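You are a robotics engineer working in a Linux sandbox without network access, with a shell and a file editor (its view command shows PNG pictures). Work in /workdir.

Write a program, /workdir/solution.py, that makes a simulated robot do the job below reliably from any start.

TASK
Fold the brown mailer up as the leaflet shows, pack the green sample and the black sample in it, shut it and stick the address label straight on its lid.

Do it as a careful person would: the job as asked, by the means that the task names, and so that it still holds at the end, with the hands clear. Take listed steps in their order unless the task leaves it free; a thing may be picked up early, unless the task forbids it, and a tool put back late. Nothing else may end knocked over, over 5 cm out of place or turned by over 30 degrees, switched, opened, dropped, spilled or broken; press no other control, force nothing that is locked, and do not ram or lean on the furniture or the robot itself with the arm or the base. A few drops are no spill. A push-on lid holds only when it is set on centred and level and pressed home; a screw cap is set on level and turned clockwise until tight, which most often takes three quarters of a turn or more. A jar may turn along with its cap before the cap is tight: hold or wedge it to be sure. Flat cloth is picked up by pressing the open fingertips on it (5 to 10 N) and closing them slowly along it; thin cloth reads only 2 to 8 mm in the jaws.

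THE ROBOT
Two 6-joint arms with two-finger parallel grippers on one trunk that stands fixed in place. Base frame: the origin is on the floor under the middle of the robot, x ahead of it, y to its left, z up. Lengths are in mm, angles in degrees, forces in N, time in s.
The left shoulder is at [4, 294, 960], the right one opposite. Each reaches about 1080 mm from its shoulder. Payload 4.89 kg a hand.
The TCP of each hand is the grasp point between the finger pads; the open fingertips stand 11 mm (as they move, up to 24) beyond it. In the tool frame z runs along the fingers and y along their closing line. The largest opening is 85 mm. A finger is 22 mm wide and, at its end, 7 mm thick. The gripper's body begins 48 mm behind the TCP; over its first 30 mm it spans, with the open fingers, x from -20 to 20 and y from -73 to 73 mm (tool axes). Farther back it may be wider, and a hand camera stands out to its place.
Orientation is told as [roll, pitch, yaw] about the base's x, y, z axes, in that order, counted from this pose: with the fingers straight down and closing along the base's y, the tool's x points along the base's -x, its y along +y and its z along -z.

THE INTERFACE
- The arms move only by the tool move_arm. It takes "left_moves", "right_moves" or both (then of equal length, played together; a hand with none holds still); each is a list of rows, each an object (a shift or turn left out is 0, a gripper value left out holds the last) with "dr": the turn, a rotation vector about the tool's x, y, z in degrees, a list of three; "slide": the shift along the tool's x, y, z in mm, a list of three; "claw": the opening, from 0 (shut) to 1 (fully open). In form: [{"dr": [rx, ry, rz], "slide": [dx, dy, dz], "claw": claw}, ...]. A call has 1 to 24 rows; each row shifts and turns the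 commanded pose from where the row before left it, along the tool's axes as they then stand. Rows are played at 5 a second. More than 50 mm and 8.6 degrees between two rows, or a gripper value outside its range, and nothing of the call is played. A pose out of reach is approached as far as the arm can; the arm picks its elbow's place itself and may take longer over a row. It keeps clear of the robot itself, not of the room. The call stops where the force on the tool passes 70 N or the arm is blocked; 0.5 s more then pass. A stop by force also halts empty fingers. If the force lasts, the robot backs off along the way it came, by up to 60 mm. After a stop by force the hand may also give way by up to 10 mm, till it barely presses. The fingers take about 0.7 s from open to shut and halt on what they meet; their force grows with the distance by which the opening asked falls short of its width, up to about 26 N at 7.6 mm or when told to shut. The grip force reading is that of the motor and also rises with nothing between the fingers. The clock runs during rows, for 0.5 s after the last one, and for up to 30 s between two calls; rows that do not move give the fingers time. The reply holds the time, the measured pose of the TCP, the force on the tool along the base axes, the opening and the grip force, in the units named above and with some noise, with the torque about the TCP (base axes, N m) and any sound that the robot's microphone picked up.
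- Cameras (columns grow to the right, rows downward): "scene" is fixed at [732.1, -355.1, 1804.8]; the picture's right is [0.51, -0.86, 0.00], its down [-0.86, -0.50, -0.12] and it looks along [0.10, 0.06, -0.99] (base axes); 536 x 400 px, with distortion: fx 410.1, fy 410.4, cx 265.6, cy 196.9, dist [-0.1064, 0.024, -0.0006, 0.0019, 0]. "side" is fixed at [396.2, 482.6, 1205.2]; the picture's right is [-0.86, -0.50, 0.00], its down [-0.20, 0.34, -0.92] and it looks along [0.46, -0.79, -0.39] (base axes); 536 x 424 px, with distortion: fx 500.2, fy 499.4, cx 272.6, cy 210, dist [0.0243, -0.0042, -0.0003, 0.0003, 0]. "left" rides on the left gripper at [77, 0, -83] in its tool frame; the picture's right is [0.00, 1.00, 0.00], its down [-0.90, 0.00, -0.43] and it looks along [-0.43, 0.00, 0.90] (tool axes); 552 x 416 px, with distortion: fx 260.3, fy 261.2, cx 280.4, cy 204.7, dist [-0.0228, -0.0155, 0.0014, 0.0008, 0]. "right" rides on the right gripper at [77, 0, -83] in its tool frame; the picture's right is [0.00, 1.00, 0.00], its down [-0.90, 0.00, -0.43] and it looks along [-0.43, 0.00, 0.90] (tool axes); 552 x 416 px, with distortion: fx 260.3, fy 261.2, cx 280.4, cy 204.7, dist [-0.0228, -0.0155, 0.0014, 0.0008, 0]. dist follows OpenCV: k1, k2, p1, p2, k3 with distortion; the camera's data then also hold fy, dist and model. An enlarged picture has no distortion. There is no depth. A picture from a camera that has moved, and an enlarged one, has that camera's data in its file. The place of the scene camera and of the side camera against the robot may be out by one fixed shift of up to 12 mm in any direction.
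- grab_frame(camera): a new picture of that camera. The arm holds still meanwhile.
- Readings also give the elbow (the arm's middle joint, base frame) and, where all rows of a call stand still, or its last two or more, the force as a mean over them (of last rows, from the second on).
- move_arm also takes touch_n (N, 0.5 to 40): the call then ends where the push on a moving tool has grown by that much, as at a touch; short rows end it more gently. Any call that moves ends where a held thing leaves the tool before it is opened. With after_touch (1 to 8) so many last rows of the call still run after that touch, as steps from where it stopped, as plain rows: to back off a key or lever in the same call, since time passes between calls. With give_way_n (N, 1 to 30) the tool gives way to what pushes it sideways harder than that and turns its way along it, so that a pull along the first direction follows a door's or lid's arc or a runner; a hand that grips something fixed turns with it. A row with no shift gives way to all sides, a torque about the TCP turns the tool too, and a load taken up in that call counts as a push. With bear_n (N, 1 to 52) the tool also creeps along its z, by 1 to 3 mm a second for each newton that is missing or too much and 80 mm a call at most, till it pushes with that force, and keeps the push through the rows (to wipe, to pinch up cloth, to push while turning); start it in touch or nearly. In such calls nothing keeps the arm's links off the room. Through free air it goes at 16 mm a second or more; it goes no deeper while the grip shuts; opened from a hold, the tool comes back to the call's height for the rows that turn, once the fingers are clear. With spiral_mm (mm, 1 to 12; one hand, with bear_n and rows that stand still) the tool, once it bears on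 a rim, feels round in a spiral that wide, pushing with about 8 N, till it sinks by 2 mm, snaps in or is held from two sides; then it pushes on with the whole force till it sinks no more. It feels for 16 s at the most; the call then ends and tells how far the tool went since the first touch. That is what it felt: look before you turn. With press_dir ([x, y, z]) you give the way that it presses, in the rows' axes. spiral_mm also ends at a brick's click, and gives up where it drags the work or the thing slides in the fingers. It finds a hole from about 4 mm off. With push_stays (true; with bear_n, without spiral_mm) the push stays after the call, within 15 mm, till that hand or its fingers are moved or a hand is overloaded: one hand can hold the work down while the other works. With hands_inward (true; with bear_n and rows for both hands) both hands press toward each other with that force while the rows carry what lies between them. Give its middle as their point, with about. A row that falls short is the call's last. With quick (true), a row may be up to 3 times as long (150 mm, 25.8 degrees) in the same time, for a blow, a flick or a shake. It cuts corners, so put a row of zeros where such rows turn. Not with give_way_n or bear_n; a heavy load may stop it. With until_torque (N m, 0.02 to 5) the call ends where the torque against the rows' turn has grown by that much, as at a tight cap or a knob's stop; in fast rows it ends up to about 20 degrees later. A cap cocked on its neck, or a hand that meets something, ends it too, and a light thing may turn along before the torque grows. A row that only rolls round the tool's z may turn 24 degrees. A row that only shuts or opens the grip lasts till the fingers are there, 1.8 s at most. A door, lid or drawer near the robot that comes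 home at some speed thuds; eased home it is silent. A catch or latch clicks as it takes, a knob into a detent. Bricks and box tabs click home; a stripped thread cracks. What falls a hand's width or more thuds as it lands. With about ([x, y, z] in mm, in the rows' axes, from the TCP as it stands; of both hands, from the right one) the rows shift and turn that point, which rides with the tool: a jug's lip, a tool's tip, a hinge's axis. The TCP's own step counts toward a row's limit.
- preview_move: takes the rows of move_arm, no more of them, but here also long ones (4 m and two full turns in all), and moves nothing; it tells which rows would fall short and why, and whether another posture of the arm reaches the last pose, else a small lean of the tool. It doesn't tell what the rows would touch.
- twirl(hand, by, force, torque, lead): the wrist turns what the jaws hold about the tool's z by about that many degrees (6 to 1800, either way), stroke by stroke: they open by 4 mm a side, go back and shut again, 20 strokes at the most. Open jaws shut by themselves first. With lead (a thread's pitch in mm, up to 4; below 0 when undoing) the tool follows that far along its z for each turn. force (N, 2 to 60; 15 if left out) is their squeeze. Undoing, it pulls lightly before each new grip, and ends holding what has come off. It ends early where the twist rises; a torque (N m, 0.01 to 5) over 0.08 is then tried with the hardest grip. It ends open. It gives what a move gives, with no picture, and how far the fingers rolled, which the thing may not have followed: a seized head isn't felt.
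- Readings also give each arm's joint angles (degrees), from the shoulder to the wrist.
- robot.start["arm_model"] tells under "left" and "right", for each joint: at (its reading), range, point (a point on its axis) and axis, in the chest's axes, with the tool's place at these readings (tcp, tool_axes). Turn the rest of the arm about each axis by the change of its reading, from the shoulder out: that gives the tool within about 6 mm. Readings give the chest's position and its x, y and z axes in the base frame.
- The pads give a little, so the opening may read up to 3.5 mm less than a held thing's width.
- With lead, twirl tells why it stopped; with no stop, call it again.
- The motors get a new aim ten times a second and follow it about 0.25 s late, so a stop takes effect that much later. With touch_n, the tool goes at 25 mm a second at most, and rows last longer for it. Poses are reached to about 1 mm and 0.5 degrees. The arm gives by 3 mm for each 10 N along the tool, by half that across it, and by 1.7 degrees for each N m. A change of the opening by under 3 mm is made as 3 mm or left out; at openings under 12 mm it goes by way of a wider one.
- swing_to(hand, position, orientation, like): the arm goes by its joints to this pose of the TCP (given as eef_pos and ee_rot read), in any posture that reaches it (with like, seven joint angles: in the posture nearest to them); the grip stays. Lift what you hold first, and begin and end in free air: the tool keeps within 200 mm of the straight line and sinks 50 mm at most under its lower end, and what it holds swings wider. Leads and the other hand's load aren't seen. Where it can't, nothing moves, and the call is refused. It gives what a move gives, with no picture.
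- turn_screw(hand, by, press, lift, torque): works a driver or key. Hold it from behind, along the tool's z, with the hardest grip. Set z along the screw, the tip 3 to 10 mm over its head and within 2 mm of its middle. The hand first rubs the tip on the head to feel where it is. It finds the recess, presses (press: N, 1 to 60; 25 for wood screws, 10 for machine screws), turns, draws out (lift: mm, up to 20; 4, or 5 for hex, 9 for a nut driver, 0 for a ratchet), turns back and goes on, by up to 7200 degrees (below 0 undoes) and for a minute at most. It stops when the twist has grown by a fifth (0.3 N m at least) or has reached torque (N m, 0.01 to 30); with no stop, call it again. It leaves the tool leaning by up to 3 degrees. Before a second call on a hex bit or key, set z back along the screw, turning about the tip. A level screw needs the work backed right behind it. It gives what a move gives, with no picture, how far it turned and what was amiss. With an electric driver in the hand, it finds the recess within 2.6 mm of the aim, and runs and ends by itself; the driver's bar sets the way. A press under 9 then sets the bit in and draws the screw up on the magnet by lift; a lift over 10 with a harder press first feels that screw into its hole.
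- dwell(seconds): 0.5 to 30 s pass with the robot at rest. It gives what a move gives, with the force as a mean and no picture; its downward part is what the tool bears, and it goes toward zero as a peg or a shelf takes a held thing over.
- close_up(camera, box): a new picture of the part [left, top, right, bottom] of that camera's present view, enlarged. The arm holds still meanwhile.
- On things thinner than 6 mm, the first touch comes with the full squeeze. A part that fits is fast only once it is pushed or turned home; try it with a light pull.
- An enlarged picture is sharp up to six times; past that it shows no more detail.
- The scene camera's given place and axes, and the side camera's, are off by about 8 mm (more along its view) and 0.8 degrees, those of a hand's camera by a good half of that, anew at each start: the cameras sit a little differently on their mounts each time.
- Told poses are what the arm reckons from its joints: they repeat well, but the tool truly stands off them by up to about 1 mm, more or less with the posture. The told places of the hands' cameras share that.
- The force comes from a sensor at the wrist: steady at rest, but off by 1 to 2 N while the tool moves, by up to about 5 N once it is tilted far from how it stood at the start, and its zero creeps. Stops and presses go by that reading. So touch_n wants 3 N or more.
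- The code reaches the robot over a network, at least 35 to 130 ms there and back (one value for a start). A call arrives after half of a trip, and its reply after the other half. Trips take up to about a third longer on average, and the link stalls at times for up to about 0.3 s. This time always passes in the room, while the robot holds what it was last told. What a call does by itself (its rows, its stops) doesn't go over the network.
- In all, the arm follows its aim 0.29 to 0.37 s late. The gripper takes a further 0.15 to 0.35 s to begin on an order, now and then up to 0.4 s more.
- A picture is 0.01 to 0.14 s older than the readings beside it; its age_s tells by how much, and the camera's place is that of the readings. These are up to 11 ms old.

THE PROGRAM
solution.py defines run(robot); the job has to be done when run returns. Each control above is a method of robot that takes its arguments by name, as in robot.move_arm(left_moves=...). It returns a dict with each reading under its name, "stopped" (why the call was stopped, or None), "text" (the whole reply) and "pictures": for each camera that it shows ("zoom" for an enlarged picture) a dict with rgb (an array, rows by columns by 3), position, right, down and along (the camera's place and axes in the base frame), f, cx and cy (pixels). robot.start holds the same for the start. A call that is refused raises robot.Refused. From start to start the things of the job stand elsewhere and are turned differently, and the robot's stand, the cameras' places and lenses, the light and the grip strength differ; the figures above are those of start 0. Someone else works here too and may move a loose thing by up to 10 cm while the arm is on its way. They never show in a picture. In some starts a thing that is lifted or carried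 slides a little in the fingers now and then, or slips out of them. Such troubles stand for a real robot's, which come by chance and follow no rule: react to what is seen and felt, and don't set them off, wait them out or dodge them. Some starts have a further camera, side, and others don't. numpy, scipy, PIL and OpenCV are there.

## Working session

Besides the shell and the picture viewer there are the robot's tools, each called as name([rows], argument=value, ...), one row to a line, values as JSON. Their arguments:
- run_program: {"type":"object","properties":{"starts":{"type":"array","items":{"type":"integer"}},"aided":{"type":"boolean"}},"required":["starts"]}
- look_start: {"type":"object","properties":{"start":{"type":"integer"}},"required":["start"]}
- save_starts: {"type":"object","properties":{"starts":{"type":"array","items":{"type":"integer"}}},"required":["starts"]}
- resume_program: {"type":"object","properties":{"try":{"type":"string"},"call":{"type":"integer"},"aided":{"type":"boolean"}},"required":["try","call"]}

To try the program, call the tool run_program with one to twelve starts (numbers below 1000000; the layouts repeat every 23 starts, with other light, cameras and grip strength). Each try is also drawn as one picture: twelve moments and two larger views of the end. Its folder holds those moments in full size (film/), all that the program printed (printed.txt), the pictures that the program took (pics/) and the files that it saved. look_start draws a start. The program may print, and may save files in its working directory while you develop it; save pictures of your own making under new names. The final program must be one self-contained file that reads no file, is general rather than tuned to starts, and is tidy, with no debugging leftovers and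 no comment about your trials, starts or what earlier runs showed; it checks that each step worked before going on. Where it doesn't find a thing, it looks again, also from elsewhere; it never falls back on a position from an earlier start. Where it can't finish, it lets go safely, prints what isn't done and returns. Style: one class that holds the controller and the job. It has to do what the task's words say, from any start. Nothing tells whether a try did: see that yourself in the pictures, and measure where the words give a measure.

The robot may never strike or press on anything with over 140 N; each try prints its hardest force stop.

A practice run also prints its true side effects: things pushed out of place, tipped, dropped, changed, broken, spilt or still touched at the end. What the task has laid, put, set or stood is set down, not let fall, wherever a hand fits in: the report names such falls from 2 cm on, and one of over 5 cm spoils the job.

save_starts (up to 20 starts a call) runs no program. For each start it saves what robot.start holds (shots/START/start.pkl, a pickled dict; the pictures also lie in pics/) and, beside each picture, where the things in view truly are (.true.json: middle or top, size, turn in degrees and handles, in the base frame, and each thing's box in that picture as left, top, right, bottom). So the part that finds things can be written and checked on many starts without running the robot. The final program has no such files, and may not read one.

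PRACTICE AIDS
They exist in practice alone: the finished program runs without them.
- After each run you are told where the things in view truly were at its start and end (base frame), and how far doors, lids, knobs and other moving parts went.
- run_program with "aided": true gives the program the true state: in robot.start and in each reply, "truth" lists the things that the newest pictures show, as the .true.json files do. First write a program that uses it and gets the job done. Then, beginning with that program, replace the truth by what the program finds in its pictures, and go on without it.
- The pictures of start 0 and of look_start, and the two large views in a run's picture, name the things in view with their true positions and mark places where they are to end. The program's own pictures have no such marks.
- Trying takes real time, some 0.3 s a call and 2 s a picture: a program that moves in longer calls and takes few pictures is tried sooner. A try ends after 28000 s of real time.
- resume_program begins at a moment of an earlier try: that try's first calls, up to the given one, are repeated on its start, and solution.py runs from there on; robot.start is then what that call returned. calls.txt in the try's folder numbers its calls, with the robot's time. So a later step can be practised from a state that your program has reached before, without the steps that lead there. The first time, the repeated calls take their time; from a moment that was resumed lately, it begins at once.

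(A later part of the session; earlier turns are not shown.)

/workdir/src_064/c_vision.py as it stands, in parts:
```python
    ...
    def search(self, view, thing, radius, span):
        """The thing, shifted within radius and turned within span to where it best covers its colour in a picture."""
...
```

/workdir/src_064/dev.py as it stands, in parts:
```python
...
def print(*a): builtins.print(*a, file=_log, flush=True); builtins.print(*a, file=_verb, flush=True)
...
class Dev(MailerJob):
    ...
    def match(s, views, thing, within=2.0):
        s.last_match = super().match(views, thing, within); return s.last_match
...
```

View /workdir/tmp/a.png

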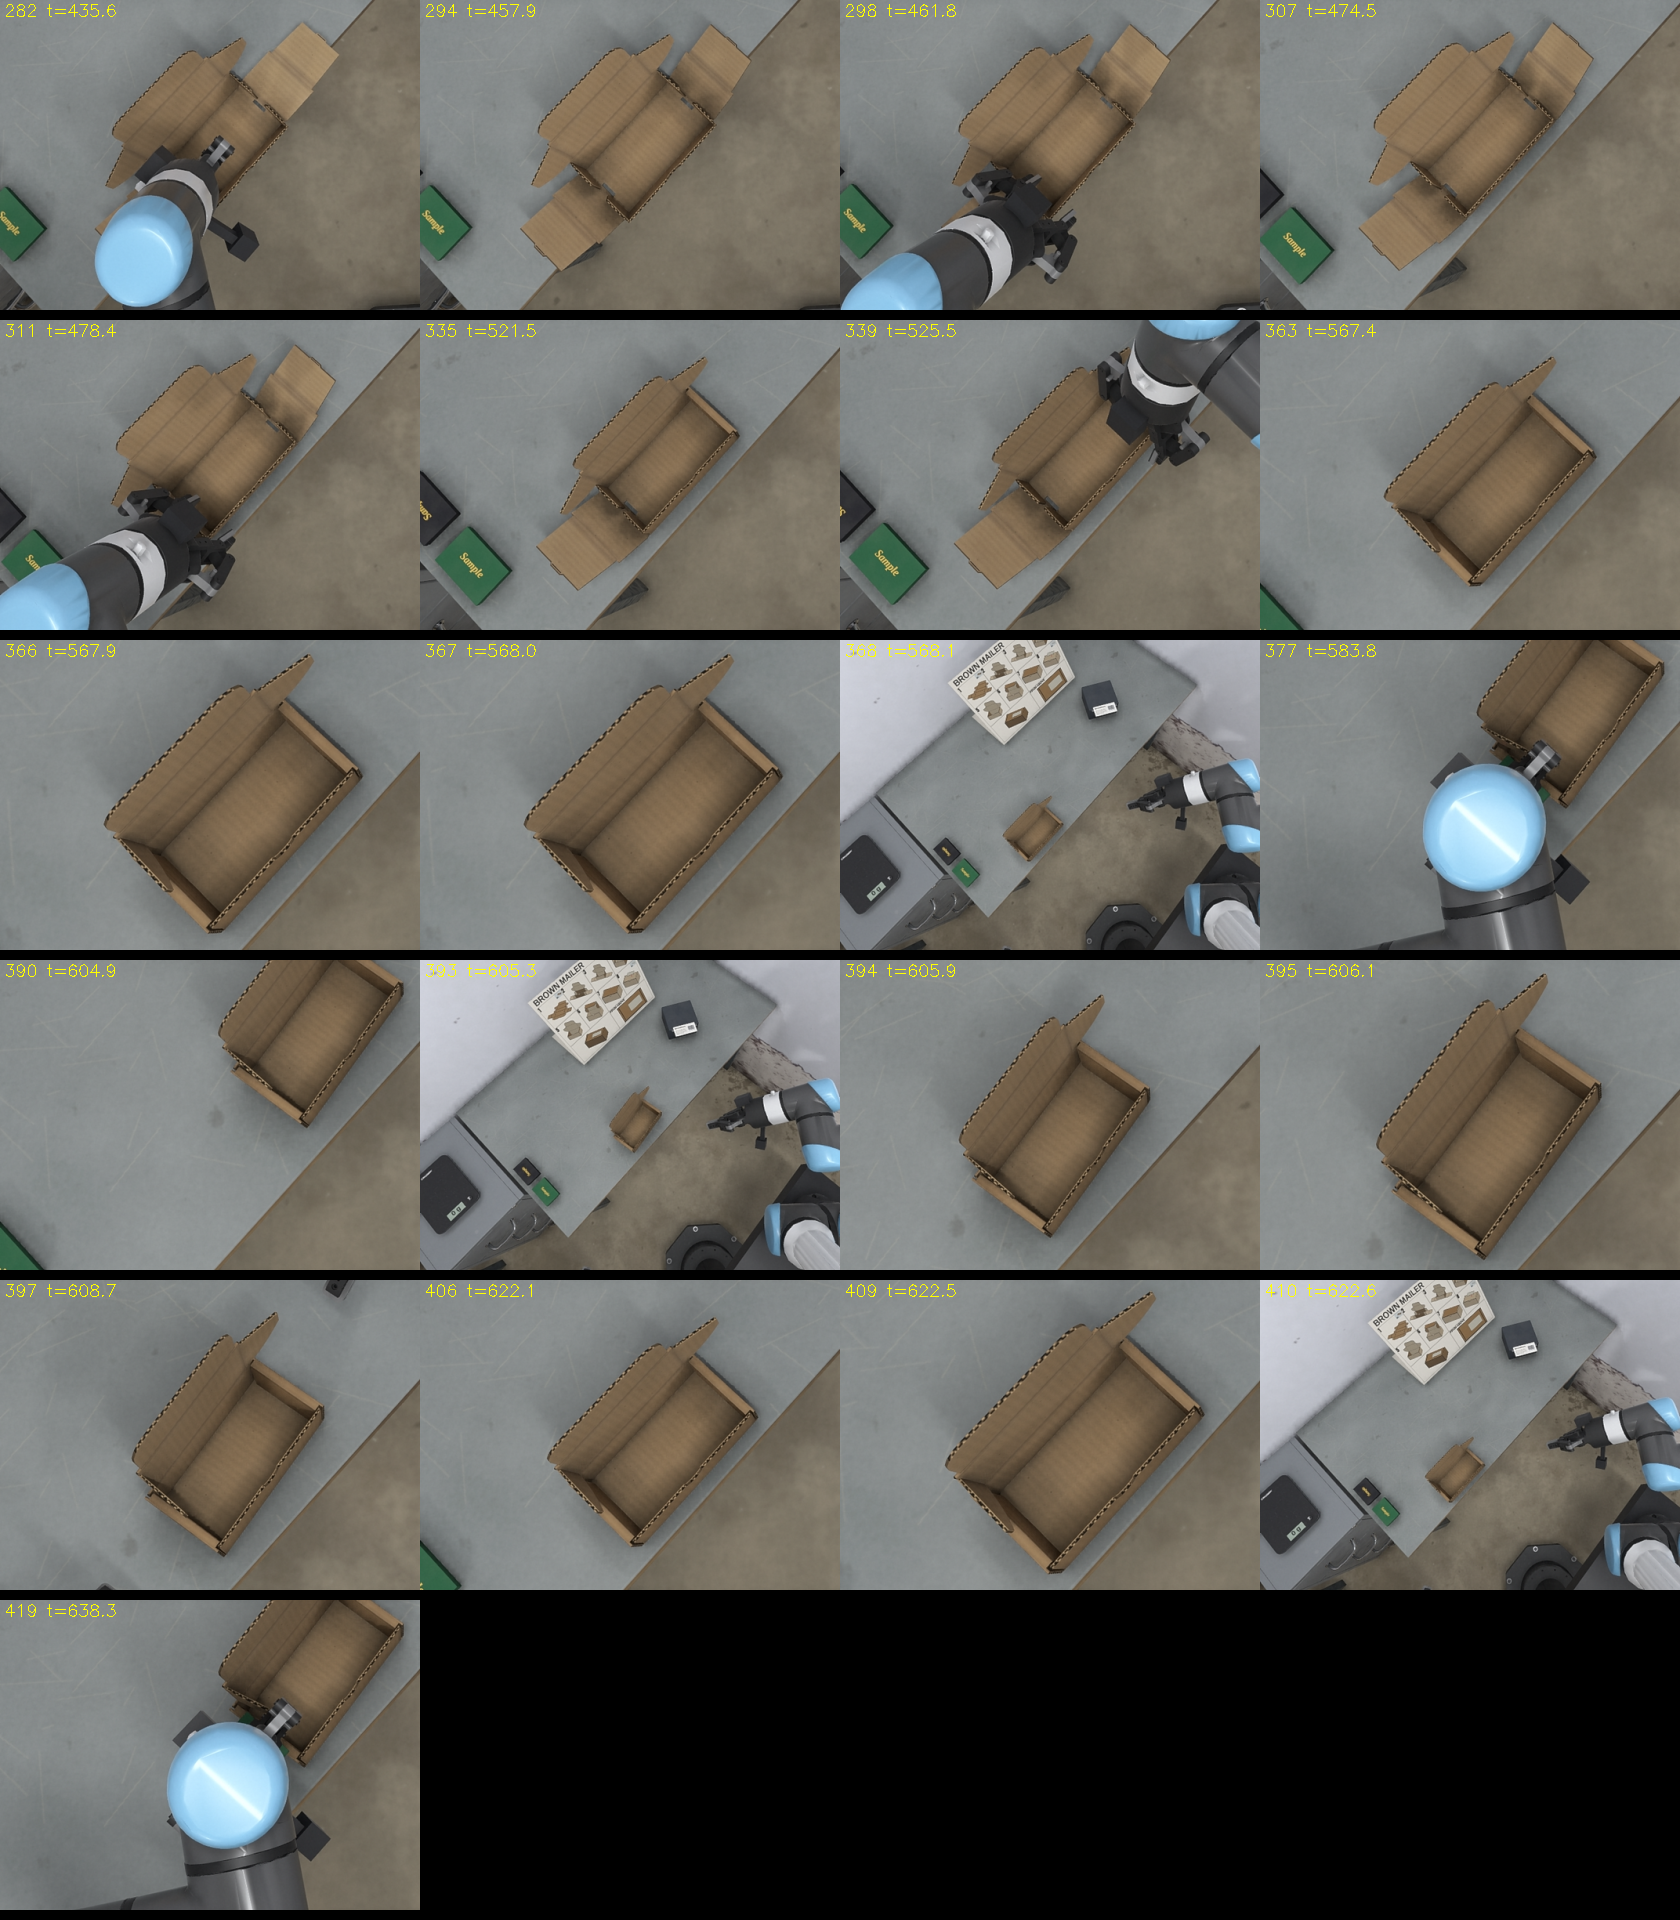

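```bash
cd /workdir && cat src/dev.py; cat dev/V.sh dev/S.sh; ls runs/062_start101; head -50 runs/062_start101/log.txt | cut -c1-260
```

```text
# ================= development only =================
import builtins, pickle, os, traceback
_log = open('log.txt', 'w')
np.set_printoptions(precision=1, suppress=True, linewidth=200)
_verb = open('verb.txt', 'w')
def print(*a): builtins.print(*a, file=_log, flush=True); builtins.print(*a, file=_verb, flush=True)
def short(k): return ''.join(w[0] for w in k.split()).upper() + ('t' if k.endswith('top') else '')
class Dev(MailerJob):
    def __init__(s, robot):
        s.over = False; s.truth = {}; s.seen = {}; s.n = 0; s.kept = []; s.fresh = {}
        global RESUME
        if RESUMES:
            RESUME = min(RESUMES, key=lambda r: abs(r['t'] - robot.start['t']))
            pics = {c: robot.grab_frame(camera=c)['pictures'][c] for c in ('scene', 'left', 'right')}
            s.n = RESUME['n'] + 3
            rep = robot.dwell(seconds=.5); s.n += 1
            robot.start.update({k: v for k, v in rep.items() if k != 'pictures'}); robot.start['pictures'] = pics; robot.start.setdefault('arm_model', RESUME['arm_model'])
        super().__init__(robot); s.take(robot.start)
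        if RESUME:
            for k in ('box', 'shape', 'table', 'edge', 'mount', 'grey', 'opening'): setattr(s, k, RESUME[k])
    def take(s, rep):
        if rep.get('truth'):
            t = rep['truth']; t = t['things'] if isinstance(t, dict) else t
            s.seen = {x['name'].replace('brown mailer ', ''): x for x in t}; s.truth.update(s.seen); s.fresh.update(s.seen)
    def call(s, control, **k):
        rep = super().call(control, **k); s.take(rep); s.n += 1
        extra = [l for l in rep['text'].split('\n') if l and not l.startswith(('t:', 'left_', 'right_', 'chest', 'truth', 'stopped:')) and 'joints allow' not in l and 'as much as was asked' not in l]
        if extra and control != 'close_up': print('    #%d text:' % s.n, ' | '.join(extra)[:170])
        if control == 'move_arm':
            f = {h[0]: s.force(h).round().tolist() for h in HAND.values() if h + '_moves' in k}
            builtins.print('    #%d' % s.n, f, [s.gap(h) for h in HAND.values()], s.tr(), file=_verb, flush=True)
        return rep
    def tr(s):
        m = s.truth.get('brown mailer')
        if not m: return ''
        return '[%d %d %d y%d t%d] ' % (*m['centre'], m['yaw'], m['tilt']) + ' '.join('%s=%.0f' % (short(k), v['now']) for k, v in sorted(s.seen.items()) if 'now' in v and abs(v['now']) > 3)
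    def picture(s, camera, points=None):
        v = super().picture(camera, points); s.kept.append({k: v[k] for k in ('camera', 'rgb', 'f', 'centre', 'position', 'robot', 'axes')}); s.kept[-1]['n'] = s.n; return v
    def state(s): return dict(n=s.n, t=s.reply['t'], box=dict(s.box), shape=dict(s.shape), table=s.table, edge=s.edge, mount=dict(s.mount), grey=dict(s.grey), opening=dict(s.opening), arm_model=s.robot.start['arm_model'])
    def keep(s, tag, st, **more):
        os.makedirs('v', exist_ok=True)
        pickle.dump(dict(views=s.kept, state=st, after=s.state(), truth=dict(s.truth), **more), open('v/%04d_%s.pkl' % (s.n, tag), 'wb')); s.kept = []
    def err(s, t, name):
        m = s.truth.get(name)
        return 'err(%.1f %.1f %.1f)' % (t['x'] - m['centre'][0], t['y'] - m['centre'][1], wrap(t['yaw'] - m['yaw'], 180)) if m else ''
    def match(s, views, thing, within=2.0):
        s.last_match = super().match(views, thing, within); return s.last_match
    def locate(s, doubts=()):
        s.stand_aside(); s.kept = []; s.fresh = {}; st = s.state()
        try: super().locate(doubts)
        finally:
            b = s.box; s.keep('locate', st, doubts=dict(doubts))
            tt = lambda k: s.fresh.get(k, {}).get('now')
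            print('  #%d t%.0f locate' % (s.n, s.reply['t']), 'd%.0f y%.0f yaw%.1f' % (b['x'] - s.edge, b['y'], wrap(b['yaw'])), s.err(b, 'brown mailer'), 'm%.2f' % s.last_match,
                  ' '.join('%s=%.0f' % (short(k), b[k]) + ('/%.0f' % tt(k) if tt(k) is not None else '') for k in HINGES if k in doubts or k in('back wall','front wall') or (tt(k) is not None and abs(tt(k) - b[k]) > 6)))
    def confirm(s):
        s.kept = []; st = s.state()
        try: super().confirm()
        except RuntimeError: print('  #%d confirm FAILED m%.2f' % (s.n, s.last_match), s.err(s.box, 'brown mailer')); s.keep('confirm', st); raise
        if s.last_match < .65: print('  #%d confirm m%.2f' % (s.n, s.last_match), s.err(s.box, 'brown mailer')); s.keep('confirm', st)
    def calibrate(s):
        s.kept = []; st = s.state()
        try: super().calibrate()
        finally: print('  #%d calibrate' % s.n, s.err(s.box, 'brown mailer'), 'm%.2f table %.1f edge %.0f' % (s.last_match, s.table, s.edge)); s.keep('cal', st)
    def pick(s, hand, sample, axes, width):
        s.kept = []; st = s.state()
        try: r = super().pick(hand, sample, axes, width)
        except RuntimeError: print('  #%d pick FAILED m%.2f' % (s.n, s.last_match), s.err(sample, sample['kind'])); s.keep('pick', st, sample=sample); raise
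        print('  #%d pick' % s.n, hand, sample['kind'], 'at %.0f %.0f' % (r['x'], r['y']), 'tilt %.0f' % np.degrees(np.arccos(-axes[2, 2])), s.err(r, sample['kind']), 'gap', s.gap(hand)); return r
    def find(s, guess, *a):
        s.kept = []; st = s.state()
        try: return super().find(guess, *a)
        except RuntimeError: print('  #%d find FAILED %s m%.2f' % (s.n, guess['kind'], s.last_match)); s.keep('find', st, guess=guess); raise
    def fit(s, views, thing, *a, **k):
        r = super().fit(views, thing, *a, **k)
        if thing['kind'] == 'label' and 'pitch' in thing:
            print('  #%d hanging label' % s.n, s.err(r, 'address label'), 'twist %.1f pitch %.0f m%.2f' % (wrap(r['yaw'] - s.box['yaw'], 180), r['pitch'], MailerJob.match(s, views, r))); s.keep('label', s.state(), label=r)
        return r
    def label_on_lid(s):
        r = super().label_on_lid()
        if r: print('  #%d LABEL at u,v' % s.n, (turn(Z, -s.box['yaw']) @ (s.middle(r) - s.middle(s.box)))[:2], 'skew %.1f' % wrap(r['yaw'] - s.box['yaw'], 180))
        return r
    def steps(s):
        skip = bool(RESUME)
        for name, step in super().steps():
            if skip and name != RESUME['step']:
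                keep = dict(s.shape); continue
            if skip: s.shape = dict(RESUME['shape'])
            skip = False
            if name == STOP or s.over: return
            pickle.dump(dict(s.state(), step=name), open('state_%s.pkl' % name.replace(' ', '_'), 'wb'))
            print('== #%d t%.0f %s' % (s.n, s.reply['t'], name)); s.kept = []
            def guarded(step=step):
                try: step()
                except BaseException: s.over = True; raise
            yield name, guarded
def run(robot):
    try: Dev(robot).work()
    except Exception: print(traceback.format_exc())
#!/bin/bash
# V.sh RUN "STEP regex" NLINES "hinges to keep regex": verbose trace from a step on
cd /workdir; d=$(ls -d runs/$1* | tail -1); echo $d; grep -A${3:-40} -E "^== .*$2" $d/verb.txt | python3 -c "
import sys,re
keep=re.compile('^('+sys.argv[1]+')$')
for l in sys.stdin:
    l=l.rstrip().replace('.0,',',').replace('.0]',']').replace(\"'\",'').replace('-0,','0,').replace('-0]','0]').replace(', ',',')
    l=re.sub(r' ([A-Za-z]+)=[-0-9/]+',lambda m:m.group(0) if keep.match(m.group(1)) else '',l)
    print(l.strip()[:150])
" "${4:-L|TF|BW|FW}"
#!/bin/bash
# S.sh [run prefix] : only the notable lines of a run's logs
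cd /workdir; n=${1:-$(ls runs | tail -1 | cut -c1-3)}
for d in runs/$n*; do echo "## $d $(tail -1 $d/calls.txt)"; grep -v "^==\|left the tool\|heard: click\| locate d\| pick left\| pick right\| calibrate " $d/log.txt | cut -c1-140 | head -${2:-14}; awk '/^==/{if(n>k)print "   retried:",s,n; s=$0; n=0; k=(/lay the|front wall|right ears|right inner/)?2:1}/ locate d/{n++}' $d/log.txt; done; date +%T
calls.txt
film
film.png
log.txt
pics
printed.txt
solution.py
state_back_wall.pkl
state_back_wall_upright.pkl
state_find_the_blank.pkl
state_front_wall.pkl
state_lay_the_blank_out.pkl
state_left_ears.pkl
state_left_inner_wall.pkl
state_left_outer_wall.pkl
state_left_wing.pkl
state_make_room.pkl
state_pack_the_black_sample.pkl
state_pack_the_green_sample.pkl
state_right_ears.pkl
state_right_inner_wall.pkl
state_right_outer_wall.pkl
state_right_wing.pkl
state_shut_the_lid.pkl
state_stick_the_label_on.pkl
state_tuck_flap.pkl
v
verb.txt
== #0 t0 find the blank
  #19 calibrate err(-0.8 1.9 0.3) m0.97 table 730.0 edge 598
== #19 t24 make room
  #30 pick left black sample at 706 9 tilt 0 err(1.6 -0.7 0.0) gap 54.0
  #45 pick right green sample at 930 -110 tilt 24 err(-0.0 2.0 -0.1) gap 54.0
== #50 t68 lay the blank out
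  #54 t72 locate d161 y-274 yaw-105.7 err(-0.9 1.9 0.3) m0.98 FW=1/0 BW=-1/-0
  #73 t96 locate d126 y-176 yaw-115.3 err(-1.1 2.0 -0.3) m0.98 FW=1/-0 BW=-0
  #95 t130 locate d71 y-151 yaw89.6 err(-1.3 2.3 -0.4) m0.96 FW=-1 BW=0
  #112 calibrate err(-0.7 1.9 -0.4) m0.96 table 730.1 edge 597
== #112 t153 back wall
  #133 t196 locate d74 y-151 yaw89.2 err(-0.3 1.7 0.2) m0.95 FW=-1 BW=82
== #133 t196 front wall
  #147 t220 locate d54 y-149 yaw-89.6 err(-1.0 1.8 0.4) m0.97 FW=-1 BW=81
  #168 t260 locate d56 y-149 yaw-90.3 err(-0.3 1.8 -0.3) m0.99 FW=86 BW=81
== #168 t260 right ears
  #181 t277 locate d21 y-150 yaw-89.9 err(-1.2 1.8 0.1) m0.97 FW=87 BW=80 LFE=-0/-8
  #200 t314 locate d21 y-150 yaw-89.9 err(-0.4 1.2 0.1) m0.98 FW=78 BW=75 RFE=87/88 RBE=92/88 LFE=-0/-8
== #200 t314 left ears
  #219 t351 locate d20 y-150 yaw-89.9 err(-1.1 1.8 0.1) m0.98 FW=79 BW=77 LFE=87/89 LBE=89
== #219 t351 left outer wall
  #235 t378 locate d20 y-151 yaw-90.0 err(-0.5 1.2 0.0) m0.98 FW=79 BW=78 LOW=43/45
== #235 t378 right outer wall
  #251 t406 locate d19 y-150 yaw-89.8 err(-0.7 1.6 0.2) m0.99 FW=78 BW=78 ROW=45/46
== #251 t406 right inner wall
  #264 t423 locate d61 y-150 yaw-89.8 err(0.6 1.3 0.2) m0.99 FW=86 BW=78
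    #277 text: stopped in row 6 (right hand): the held thing left the tool; the commanded pose is now the measured one
    #286 text: heard: click
  #293 t472 locate d61 y-150 yaw-89.7 err(0.4 1.0 0.3) m0.99 FW=86 BW=88 ROW=92/90 RWTt=84/93 RIW=95/86
== #293 t472 left inner wall
    #314 text: heard: click
  #321 t519 locate d62 y-149 yaw-89.7 err(-0.3 1.5 0.3) m0.99 FW=90 BW=89 RWTt=84/93 RIW=95/86 LOW=89/90 LWTt=84/86 LIW=95/93
== #321 t519 back wall upright
== #321 t519 pack the green sample
  #330 pick left green sample at 859 109 tilt 12 err(-0.1 1.6 0.1) gap 79.9
  #343 t549 locate d62 y-149 yaw-89.7 err(-0.1 1.5 0.3) m0.99 FW=90 BW=89 RWTt=84/93 RIW=95/86
== #344 t549 pack the black sample
  #353 pick left black sample at 756 110 tilt 12 err(-1.1 1.1 -0.0) gap 79.9
  #366 t579 locate d62 y-150 yaw-89.7 err(-0.0 1.5 0.3) m1.00 FW=90 BW=89 RWTt=84/93 RIW=95/86
== #367 t579 left wing
  #384 t609 locate d61 y-150 yaw-89.4 err(0.4 1.3 0.6) m0.99 FW=90 BW=90 RWTt=84/93 RIW=95/86 LLW=98/96
== #384 t609 right wing
  #401 t639 locate d61 y-149 yaw-89.5 err(0.2 1.5 0.5) m0.98 FW=90 BW=91 RLW=99/96 RWTt=84/93 RIW=95/86
== #401 t639 tuck flap
    #422 text: stopped in row 4 (right hand): the held thing left the tool; the commanded pose is now the measured one
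  #427 t681 locate d63 y-149 yaw-89.5 err(-0.2 1.7 0.5) m0.98 FW=90 BW=91 TF=58/55 RWTt=84/93 RIW=95/86
== #427 t681 shut the lid
    #443 text: stopped in row 3 (right hand): the held thing left the tool; the commanded pose is now the measured one
    #456 text: stopped in row 4 (left hand): the held thing left the tool; the commanded pose is now the measured one
  #461 t743 locate d63 y-150 yaw-89.9 err(0.2 1.5 0.1) m1.00 FW=90 BW=91 L=92 TF=88 RWTt=84/93 RIW=95/87
```

```bash
cd /workdir && cat > dev/wings.py <<'EOF'
import sys,glob,re
for run in sorted(sum((glob.glob('runs/'+p+'*') for p in sys.argv[1:]),[])):
    step='';last={'LLW':0,'RLW':0};out=[];n0=0
    for l in open(run+'/verb.txt'):
        m=re.match(r'== #(\d+) t\d+ (.*)',l)
        if m:
            step=''.join(w[0] for w in m.group(2).split());n0=int(m.group(1))
            if m.group(2)=='left wing':break
            continue
        m=re.match(r'    #(\d+) \{',l)
        if not m: continue
        bw=re.search(r' BW=(-?\d+)',l);L=re.search(r' L=(-?\d+)',l)
        for k in last:
            v=re.search(' '+k+r'=(-?\d+)',l)
            if v and abs(int(v.group(1))-last[k])>=4:
                last[k]=int(v.group(1));out.append('%s+%d %s=%d(bw%s)'%(step,int(m.group(1))-n0,k,last[k],bw.group(1) if bw else ''))
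    print(run[5:],'; '.join(out)[:420])
EOF
python3 dev/wings.py 060 062
```

```text
060_start57 re+25 RLW=7(bw76); le+12 LLW=6(bw75); bwu+7 RLW=14(bw75); bwu+8 RLW=10(bw91)
060_start63 le+12 LLW=8(bw78)
060_start64 
060_start66 
060_start67 
060_start68 re+25 RLW=6(bw76); le+12 LLW=4(bw77)
060_start69 
060_start76 re+25 RLW=6(bw77)
062_start100 re+25 RLW=12(bw76)
062_start101 re+25 RLW=8(bw76)
062_start102 re+25 RLW=7(bw76)
062_start103 
062_start104 
062_start105 le+12 LLW=5(bw78)
062_start106 
062_start107 re+25 RLW=6(bw77); bwu+7 RLW=14(bw75); bwu+8 RLW=9(bw91)
062_start108 le+12 LLW=6(bw77)
062_start109 
062_start110 le+12 LLW=8(bw78)
062_start111 le+12 LLW=6(bw76); bwu+7 RLW=9(bw78)
```

```bash
cd /workdir && cat dev/off.py; cat src/c_vision.py | sed -n 1,205p
```

```text
"""offline harness: J() gives a job object with no robot"""
import pickle,glob,sys,cv2,time,os,json
os.chdir('/workdir');sys.path.insert(0,'/workdir/tmp');from mont import mont
src=''.join(open('/workdir/src/'+f).read() for f in('a_head.py','a2_model.py','b_motion.py','c_vision.py','d_steps.py') if os.path.exists('/workdir/src/'+f))
exec(src)
np.set_printoptions(precision=1,suppress=True,linewidth=200)
class FakeStart:
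    start=pickle.load(open('/workdir/shots/19/start.pkl','rb'))
def J(): return MailerJob(FakeStart)
FLAT={**{n:0. for n in HINGES},'kind':'mailer','x':780.,'y':-300.,'z':0.,'yaw':-90.}
def overlay(j,v,state,k=2,reach=3,im=None):
    if im is None: im=cv2.resize(np.ascontiguousarray(v['rgb'][:,:,::-1]),None,fx=k,fy=k,interpolation=cv2.INTER_CUBIC)
    idx,face,px,n,off,found=j.outline(v,state,reach)
    for p,o,f in zip(px,off,found): cv2.circle(im,tuple(((p+.5)*k*4-2).astype(int)),2*k+1,(0,255,0) if f and abs(o)<1 else (0,255,255) if f else (0,0,255),-1,cv2.LINE_AA,2)
    return im
def tile(ims,cols,out='tmp/a.png'):
    h=max(i.shape[0] for i in ims);w=max(i.shape[1] for i in ims)
    M=np.zeros((-(-len(ims)//cols)*h,cols*w,3),np.uint8)
    for k,im in enumerate(ims): M[k//cols*h:k//cols*h+im.shape[0],k%cols*w:k%cols*w+im.shape[1]]=im
    cv2.imwrite(out,M)
def load(p):
    d=pickle.load(open(p,'rb'));j=J()
    for k in('box','shape','table','edge','mount','grey'): setattr(j,k,d['state'][k] if k!='grey' else d['after'][k])
    return j,d,[j.develop(v) for v in d['views']]
def picview(j,f,camera):
    m=json.load(open(f[:-3]+'json'))
    return j.develop(dict(camera=camera,rgb=cv2.imread(f)[:,:,::-1],f=m['f'],centre=np.array([m['cx'],m['cy']]),position=np.array(m['position']),axes=np.array([m['right'],m['down'],m['along']]),robot=np.array([[0,0,-999,1.]])))
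def grey(a): return cv2.cvtColor((np.clip(a,0,1)*255).astype(np.uint8),cv2.COLOR_GRAY2BGR)

    @staticmethod
    def read(image, pixels, outside=0.0):
        pixels = pixels.astype(np.float32)
        return cv2.remap(image, pixels[..., 0], pixels[..., 1], cv2.INTER_LINEAR, borderValue=(outside,) * 4)

    def clear(self, view, points):
        """Which points lie within the picture and are not hidden by the robot."""
        place, axes = self.eye(view)
        pixels, rays = self.project(view, points), points - place
        seen = ((pixels > 3) & (pixels < np.array(view["rgb"].shape[1::-1]) - 4)).all(-1) & (rays @ axes[2] > 20)
        length = np.linalg.norm(rays, axis=-1, keepdims=True)
        balls = view["robot"][np.linalg.norm(view["robot"][:, :3] - place, axis=1) > view["robot"][:, 3] + 15]
        centres, radii = balls[:, :3] - place, balls[:, 3]
        ahead = rays / length @ centres.T
        return seen & ~((ahead > 0) & (ahead < length + radii) & ((centres ** 2).sum(1) - ahead ** 2 < radii ** 2)).any(-1)

    def before_table_front(self, view, points):
        """Which points are seen against the table's front face, which is as brown as the card."""
        place = self.eye(view)[0]
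        heights = place[2] + (points[:, 2] - place[2]) * (self.edge - place[0]) / (points[:, 0] - place[0]) - self.table
        return (0 < place[0] < self.edge) & (heights > -45) & (heights < 4)

    def grid(self, xs, ys, height=0.0):
        return np.stack([*np.meshgrid(xs, ys, indexing="ij"), np.full((len(xs), len(ys)), self.table + height)], -1)

    def develop(self, view):
        """Adds the picture's warmth (log of red over blue), greenness and lightness, against the table's grey."""
        red, green, blue = cv2.split(np.log(cv2.GaussianBlur(view["rgb"].astype(np.float32), (0, 0), 0.7) + 3))
        tones = cv2.merge([red - blue, green - red, green])
        if view["camera"] not in self.grey:
            points = self.grid(np.arange(660, 930, 10), np.arange(-700, 120, 10))
            table = self.read(tones, self.project(view, points))[self.clear(view, points)]
            self.grey[view["camera"]] = np.median(table[abs(table[:, 0] - np.percentile(table[:, 0], 30)) < 0.08], 0)
        view["warmth"], view["green"], view["light"] = cv2.split(tones - self.grey[view["camera"]])
        return view

    def tone(self, view, thing):
        """The picture as a likeness, from 0 to 1, to the thing's colour."""
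        kind = thing["kind"]
        if kind not in view:
            if kind == "mailer":
                image = view["warmth"] / 0.5
            elif kind == "green sample":
                image = view["green"] / 0.45
            elif kind in ("black sample", "feeder"):
                image = -view["light"] - 2 * np.maximum(view["green"], 0) - 3 * np.maximum(view["warmth"] - 0.1, 0)
                image /= 0.55 if kind == "feeder" else 1.05
            else:
                size = int(12 * view["f"] / np.linalg.norm(self.middle(thing) - view["position"])) * 2 + 1
                image = cv2.morphologyEx(view["light"], cv2.MORPH_CLOSE, cv2.getStructuringElement(cv2.MORPH_ELLIPSE, (size, size))) / 0.35
            view[kind] = np.clip(image, 0, 1.6 if kind == "black sample" else 1)
        return view[kind]

    def presence(self, view, thing):
        return np.clip((self.tone(view, thing) - 0.64) * 5, -1, 1)

    # ------------------------------------------------------------------ shapes
    # A thing is a dict: its kind, x, y, yaw, the height z of its underside, the angles of its hinges and maybe a pitch.

    def middle(self, thing):
        return np.array([thing["x"], thing["y"], self.table + thing["z"] + THICKNESS[thing["kind"]] / 2])

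    def frames(self, thing):
        """The axes and origin of each panel's mid-plane in the base frame."""
        frames = {}
        for name, (parent, point, axis, _) in PANELS[thing["kind"]].items():
            if parent is None:
                frames[name] = turn(Z, thing["yaw"]) @ turn(Y, thing.get("pitch", 0)), self.middle(thing)
            else:
                (axes, origin), fold = frames[parent], turn(axis, thing[name])
                frames[name] = axes @ fold, origin + axes @ (point - fold @ point)
        return frames

    def solids(self, thing):
        """The corners of each panel."""
        rims, half = RIMS[thing["kind"]], THICKNESS[thing["kind"]] / 2 * Z
        return [np.r_[rims[name][0] + half, rims[name][0] - half] @ axes.T + origin
                for name, (axes, origin) in self.frames(thing).items()]

    def rim_points(self, thing):
        """Points on the panels' rims, with the way along the rim, outward and to the upper face."""
        parts = []
        for name, (axes, origin) in self.frames(thing).items():
            part = RIMS[thing["kind"]][name][1] @ axes.T
            part[:, 0] += origin
            across = np.broadcast_to(axes[:, 2] * THICKNESS[thing["kind"]] / 2, (len(part), 1, 3))
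            parts.append(np.concatenate([part, across], 1))
        return np.concatenate(parts)

    @staticmethod
    def paint(polygons, shape):
        mask = np.zeros(shape, np.uint8)
        for polygon in polygons:
            cv2.fillConvexPoly(mask, cv2.convexHull(np.clip(polygon * 16, -1e6, 1e6).astype(np.int32)), 1, shift=4)
        return mask

    def outline(self, view, thing, reach):
        """The rim points on the thing's outline in a picture: their index, face, pixel and outward normal,
        how far along that normal (within reach, in pixels) the picture has an edge, and whether it has one."""
        points, along, outward, across = self.rim_points(thing).transpose(1, 0, 2)
        middle = self.project(view, points)
        tangent = self.project(view, points + along) - middle
        normals = tangent[:, ::-1] * (1, -1) / (np.linalg.norm(tangent, axis=1, keepdims=True) + 1e-9)
        normals *= np.sign(((self.project(view, points + outward) - middle) * normals).sum(1, keepdims=True))
        face = np.sign(((self.project(view, points + across) - middle) * normals).sum(1, keepdims=True))
        pixels = self.project(view, points + face * across)
        mask = self.paint([self.project(view, solid) * 2 for solid in self.solids(thing)], np.array(view["rgb"].shape[:2]) * 2)
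        cover = self.read(mask, 2 * (pixels[:, None] + np.c_[[-2, 1, 2.5, 4, reach / 2 + 4]] * normals[:, None]))
        free = self.clear(view, points) & ~self.before_table_front(view, points)
        index = np.flatnonzero((cover[:, 0] > 0) & (cover[:, 1:].max(1) == 0) & free)
        offsets, fall = self.steps_down(self.tone(view, thing), pixels, normals, reach)
        return index, face[index], pixels[index], normals[index], offsets[index], fall[index] > 0.2

    def steps_down(self, image, pixels, normals, reach):
        """Where an image falls most along each normal within reach, and by how much."""
        offsets = np.arange(-reach - 3, reach + 3.1, 0.5)
        profile = self.read(image, pixels[:, None] + offsets[:, None] * normals[:, None], np.nan)
        fall = cv2.filter2D(np.nan_to_num(profile), -1, np.float32([[1] * 6 + [0] + [-1] * 6]) / 6)[:, 6:-6]
        best = np.clip((fall * (1 - 0.3 * (offsets[6:-6] / reach) ** 2)).argmax(1), 1, fall.shape[1] - 2)
        before, peak, after = (fall[np.arange(len(best)), best + i] for i in (-1, 0, 1))
        fine = np.clip(0.5 * (after - before) / np.maximum(2 * peak - before - after, 1e-6), -1, 1)
        return (best + fine) / 2 - reach, np.where(np.isnan(profile).any(1), 0, peak)

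    def match(self, views, thing, within=2.0):
        """The share of the thing's visible outline that the pictures bear out."""
        edges = [self.outline(view, thing, within + 3)[4:] for view in views]
        return sum((found & (abs(offsets) < within)).sum() for offsets, found in edges) / max(sum(len(e[0]) for e in edges), 1)

    def cover(self, views, thing):
        """The area in which the thing would cover its own colour, less that in which it would cover another."""
        solids, area = self.solids(thing), 0.0
        for view in views:
            mask = self.paint([self.project(view, solid) for solid in solids], view["rgb"].shape[:2])
            scale = (self.middle(thing) - view["position"]) @ view["axes"][2] / view["f"]
            area += self.presence(view, thing)[mask > 0].sum() * scale ** 2
        return area

    def fit(self, views, thing, spread, mounts=()):
        """Fits the outline to the pictures. Spread gives the free items and how far each may be off;
        mounts names the cameras whose seats on their mounts are fitted too."""
        thing, keys = dict(thing), list(spread)
        sigma = np.r_[list(spread.values()), [8, 8, 8, 0.8, 0.8, 0.8] * len(mounts)]

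        def get():
            return np.concatenate([[thing[key] for key in keys], *(self.mount[camera] for camera in mounts)])

        def put(values):
            thing.update(zip(keys, values))
            self.mount.update(zip(mounts, values[len(keys):].reshape(-1, 6)))

        def pixels(edges):
            points = self.rim_points(thing)
            return np.concatenate([self.project(view, points[index, 0] + face * points[index, 3])
                                   for view, (index, face, *_) in zip(views, edges)])

        prior = np.r_[get()[:len(keys)], np.zeros(6 * len(mounts))]
        for reach in (14, 14, 9, 6, 4, 3, 3):
            edges = [self.outline(view, thing, reach) for view in views]
            start, normals, offsets, found = (np.concatenate([edge[i] for edge in edges]) for i in (2, 3, 4, 5))
            values, slopes = get(), []
            for change in np.eye(len(values)) * 0.05:
                put(values + change)
                slopes.append(((pixels(edges) - start) * normals).sum(1) / 0.05)
            slopes, step = np.array(slopes).T, np.zeros(len(values))
            for scale in (reach, reach / 2, reach / 4, reach / 4):
                weight = found / (1 + ((offsets - slopes @ step) / scale) ** 2) ** 2 / 4
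                step = np.linalg.solve(slopes.T * weight @ slopes + np.diag(sigma ** -2),
                                       slopes.T * weight @ offsets + (prior - values) / sigma ** 2)
            put(values + step)
        return thing

    def search(self, view, thing, radius, span):
        """The thing, shifted within radius and turned within span to where it best covers its colour in a picture."""
        cell, half, border = {"mailer": (4, 68, 9), "feeder": (4, 34, 9)}.get(thing["kind"], (2, 34, 13))
        steps = cell * np.arange(-half - radius // cell, half + radius // cell + 1)
        points = self.grid(thing["x"] + steps, thing["y"] + steps, thing["z"])
        seen = self.read(self.presence(view, thing), self.project(view, points)) * self.clear(view, points)
        if thing["kind"] != "mailer":
            seen[points[..., 0] < self.edge - 30] = -1
        eye, best = self.eye(view)[0], (-np.inf,)
        for yaw in thing["yaw"] + np.arange(-span, span + 1, 4):
            shadows = [eye + (solid - eye) * (eye[2] - points[0, 0, 2]) / (eye[2] - solid[:, 2:])
                       for solid in self.solids({**thing, "yaw": yaw})]
            mask = self.paint([((s[:, :2] - (thing["x"], thing["y"])) / cell + half)[:, ::-1] for s in shadows], (2 * half + 1,) * 2)
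            ring = cv2.dilate(mask, np.ones((border, border), np.uint8)) - mask
            score = cv2.matchTemplate(seen.astype(np.float32), mask.astype(np.float32) - ring, cv2.TM_CCORR)
            i, j = np.unravel_index(score.argmax(), score.shape)
            best = max(best, (score[i, j], *points[i + half, j + half, :2], yaw))
        return {**thing, "x": best[1], "y": best[2], "yaw": best[3]}

    def front_edge(self, views):
        """The x at which the table's grey begins, before the workplace."""
        xs = np.arange(480.0, 780)
        points, profiles = self.grid(xs, WORK_Y + np.arange(-200, 200, 5)), []
        for view in views:
            pixels = self.project(view, points)
            blank = self.paint([self.project(view, solid) for solid in self.solids(self.box)], view["rgb"].shape[:2])
            free = self.clear(view, points) & (self.read(cv2.dilate(blank, np.ones((7, 7), np.uint8)), pixels) == 0)
            profiles.append(np.ma.masked_array(np.clip(self.read(view["warmth"], pixels), 0, 0.5), ~free))
        profile = np.ma.median(np.ma.concatenate(profiles, 1), 1).filled(0)
        fall = np.convolve(profile, [-1] * 6 + [0] + [1] * 6, "valid") / 6
        if fall.max() < 0.1:
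            raise RuntimeError("the table's edge isn't to be seen")
        return xs[6 + fall.argmax()]
```

```bash
cd /workdir && bash dev/V.sh 062_start110 "left ears" 22 "LLW|BW|LBE|LFE|L"; sed -n 1,80p dev/geo.py
```

```text
runs/062_start110
== #231 t359 left ears
#232 {r: [0,0,0]} [0,0] [619 -148 731 y-90 t0] BW=79 LFE=-11
#236 {r: [0,0,-1]} [0,0] [619 -148 731 y-90 t0] BW=79 LBE=-8 LFE=-11
#237 {r: [0,0,28]} [0,0] [619 -148 731 y-90 t0] BW=79 LBE=-8 LFE=-11
#238 {r: [-1,-1,30]} [0,0] [619 -148 731 y-90 t0] BW=79 LBE=-8 LFE=-11
#239 {l: [0,3,1]} [0,0] [619 -148 731 y-90 t0] BW=79 LBE=-8 LFE=-11
#240 {l: [0,4,2]} [0,0] [619 -148 731 y-90 t0] BW=79 LBE=-8 LFE=159
#241 {l: [0,4,1]} [0,0] [619 -148 731 y-90 t0] BW=79 LBE=-8 LFE=89
#242 {l: [-1,3,1]} [0,0] [619 -148 731 y-90 t0] BW=79 LBE=-8 LFE=89
#243 {l: [-2,4,1]} [0,0] [619 -149 731 y-90 t0] BW=78 LBE=153 LFE=89 LLW=8
#244 {l: [0,3,1]} [0,0] [619 -149 731 y-90 t0] BW=78 LBE=85 LFE=89 LLW=8
#245 {l: [0,3,1]} [0,0] [619 -149 731 y-90 t0] BW=78 LBE=85 LFE=89
#246 {r: [0,0,-1]} [0,0] [619 -149 731 y-90 t0] LBE=85 LFE=89 LLW=8
#247 {r: [0,2,-3],l: [-1,4,2]} [0,0] [619 -149 731 y-90 t0] LBE=85 LFE=89 LLW=8
#250 t394 locate d21 y-149 yaw-90.3 err(-0.4 -0.3 -0.3) m0.95 BW=78 LFE=87/89 LBE=90/85
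== #250 t394 left outer wall
#251 {r: [0,0,0]} [0,0] [619 -149 731 y-90 t0] BW=78 LBE=85 LFE=89 LLW=8
#255 {r: [0,0,0]} [0,0] [619 -149 731 y-90 t0] BW=78 LBE=85 LFE=89 LLW=8
#256 {r: [0,-1,28]} [0,0] [619 -149 731 y-90 t0] BW=78 LBE=85 LFE=89
#257 {r: [-1,-1,30]} [0,0] [619 -149 731 y-90 t0] BW=78 LBE=85 LFE=89
#258 {l: [-1,1,1]} [0,0] [619 -149 731 y-90 t0] BW=78 LBE=85 LFE=89
#259 {l: [-1,2,0]} [0,0] [619 -149 731 y-90 t0] BW=78 LBE=85 LFE=89
#260 {l: [-2,3,0]} [0,0] [619 -149 731 y-90 t0] BW=78 LBE=90 LFE=90
"""offline geometry: mailer panels + grippers, distances and drawing (mailer frame, z=0 table)"""
import numpy as np, cv2
from scipy.spatial import ConvexHull
from scipy.spatial.transform import Rotation as Rot
np.set_printoptions(precision=1,suppress=True,linewidth=200)
def rot(axis,deg):
    a=np.array({'x':[1,0,0],'y':[0,1,0],'z':[0,0,1]}[axis] if isinstance(axis,str) else axis,float)
    return Rot.from_rotvec(a/np.linalg.norm(a)*np.radians(deg)).as_matrix()
def unit(v): v=np.array(v,float);return v/np.linalg.norm(v)
def tool(z,x):
    z=unit(z);x=np.array(x,float);x=unit(x-z*(x@z));return np.stack([x,np.cross(z,x),z],1)
def tip_len(o):
    s=(o/2-5.7)/57.5
    return 11+57.5*(np.sqrt(1-s*s)-0.768)
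def rectp(u0,u1,v0,v1): return [(u0,v0),(u1,v0),(u1,v1),(u0,v1)]
P={'B':(None,None,None,rectp(-83.3,83.3,-41.5,41.5)),
 'F':('B',(0,-41.5),(-1,0),rectp(-80,80,-100.6,-41.5)),
 'K':('B',(0,41.5),(1,0),rectp(-80,80,41.5,100.6)),
 'L':('K',(0,100.6),(1,0),rectp(-73,73,100.6,180.1)),
 'T':('L',(0,180.1),(1,0),[(-69,180.1),(69,180.1),(69,220),(57,232),(-57,232),(-69,220)])}
for s,n in((1,'r'),(-1,'l')):
    m=lambda L:[(s*u,v) for u,v in L]
    P['Ef'+n]=('F',(s*79.9,0),(0,-s),m([(79.9,-45),(118.5,-45),(118.5,-84),(95,-99),(79.9,-99)]))
    P['Ek'+n]=('K',(s*79.9,0),(0,-s),m([(79.9,45),(118.5,45),(118.5,84),(95,99),(79.9,99)]))
    P['W'+n]=('L',(s*72,0),(0,-s),m([(72,104),(92,108),(110,120),(123,138),(123,158),(72,175)]))
    P['O'+n]=('B',(s*83.3,0),(0,-s),m(rectp(83.3,142.4,-43.3,43.3)))
    P['P'+n]=('O'+n,(s*142.4,0),(0,-s),m(rectp(142.4,149.1,-41,41)))
    P['I'+n]=('P'+n,(s*149.1,0),(0,-s),m([(149.1,-39.5),(208.5,-36.3),(208.5,36.3),(149.1,39.5)]))
def frames(A):
    F={}
    for k,(par,pt,ax,poly) in P.items():
        if par is None: F[k]=(np.eye(3),np.zeros(3));continue
        R,t=F[par];Q=rot([ax[0],ax[1],0],A.get(k,0));p=np.array([pt[0],pt[1],1.45])
        F[k]=(R@Q,t+R@(p-Q@p))
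    return F
_S={}
def samples(k):
    if k not in _S:
        poly=np.array(P[k][3],np.float32);pts=[]
        for a,b in zip(poly,np.roll(poly,-1,0)): pts+=list(np.linspace(a,b,int(np.linalg.norm(b-a)/1.5)+2))
        lo,hi=poly.min(0),poly.max(0)
        pts+=[(x,y) for x in np.arange(lo[0],hi[0],2.5) for y in np.arange(lo[1],hi[1],2.5) if cv2.pointPolygonTest(poly,(float(x),float(y)),False)>0]
        _S[k]=np.c_[np.array(pts),np.full(len(pts),1.45)]
    return _S[k]
def prism(yz,x): return np.array([(sx*x,y,z) for y,z in yz for sx in(-1,1)],float)
def gripper(w):
    L=tip_len(w);h=w/2;G={}
    for s,n in((1,'+'),(-1,'-')):
        m=lambda Q:[(s*y,z) for y,z in Q]
        G['pad'+n]=prism(m([(h,L),(h+7.5,L),(h+7.5,L-37.5),(h,L-37.5)]),11)
        G['fol'+n]=prism(m([(h+7.5,L-20),(h+31,L-45),(h+31,L-57),(h+2,L-45),(h+2,L-37.5)]),14)
        G['lnk'+n]=prism(m([(h+3,L-42),(h+31,L-57),(max(57,h+28),-66),(40,-95),(7,-95),(7,-76)]),20)
    a=np.arange(12)*np.pi/6
    G['body']=np.array([(39*np.cos(t),39*np.sin(t),z) for t in a for z in(-76,-240)])
    G['cam']=np.array([(x,y,z) for x in(40,93) for y in(-16,16) for z in(-70,-100)],float)
    G['blk']=np.array([(x,y,z) for x in(-28,-54) for y in(-15,15) for z in(-83,-118)],float)
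    return G
def placed(tip,R,w):
    p=np.array(tip,float)-R[:,2]*tip_len(w)
    return {k:v@R.T+p for k,v in gripper(w).items()}
def dist(V,X):
    e=ConvexHull(V).equations
    return (X@e[:,:3].T+e[:,3]).max(1).min()
def dense(V):
    H=ConvexHull(V);t=np.linspace(0,1,12)[:,None]
    return np.concatenate([V[a]*(1-t)+V[b]*t for s in H.simplices for a,b in((s[0],s[1]),(s[1],s[2]),(s[0],s[2]))])
def check(A,hands,lim=6,table=True):
    F=frames(A);out=[];Gs=[placed(*h) for h in hands]
    X={k:samples(k)@F[k][0].T+F[k][1] for k in P}
    for i,G in enumerate(Gs):
        for g,V in G.items():
            for k in P:
                d=dist(V,X[k])-1.45
                if d<lim: out.append('%d%s-%s:%.1f'%(i,g,k,d))
            if table and V[:,2].min()<lim and not g.startswith('pad'): out.append('%d%s-table:%.1f'%(i,g,V[:,2].min()))
    if len(Gs)==2:
        D={k:dense(v) for k,v in Gs[1].items()}
        out.append('hh %.0f %s %s'%min((dist(V,D[k]),g,k) for g,V in Gs[0].items() for k in D))
    return ' '.join(out)
def draw(A,hands,az=-60,el=25,sc=1.0,size=420,c=(0,20,70)):
```

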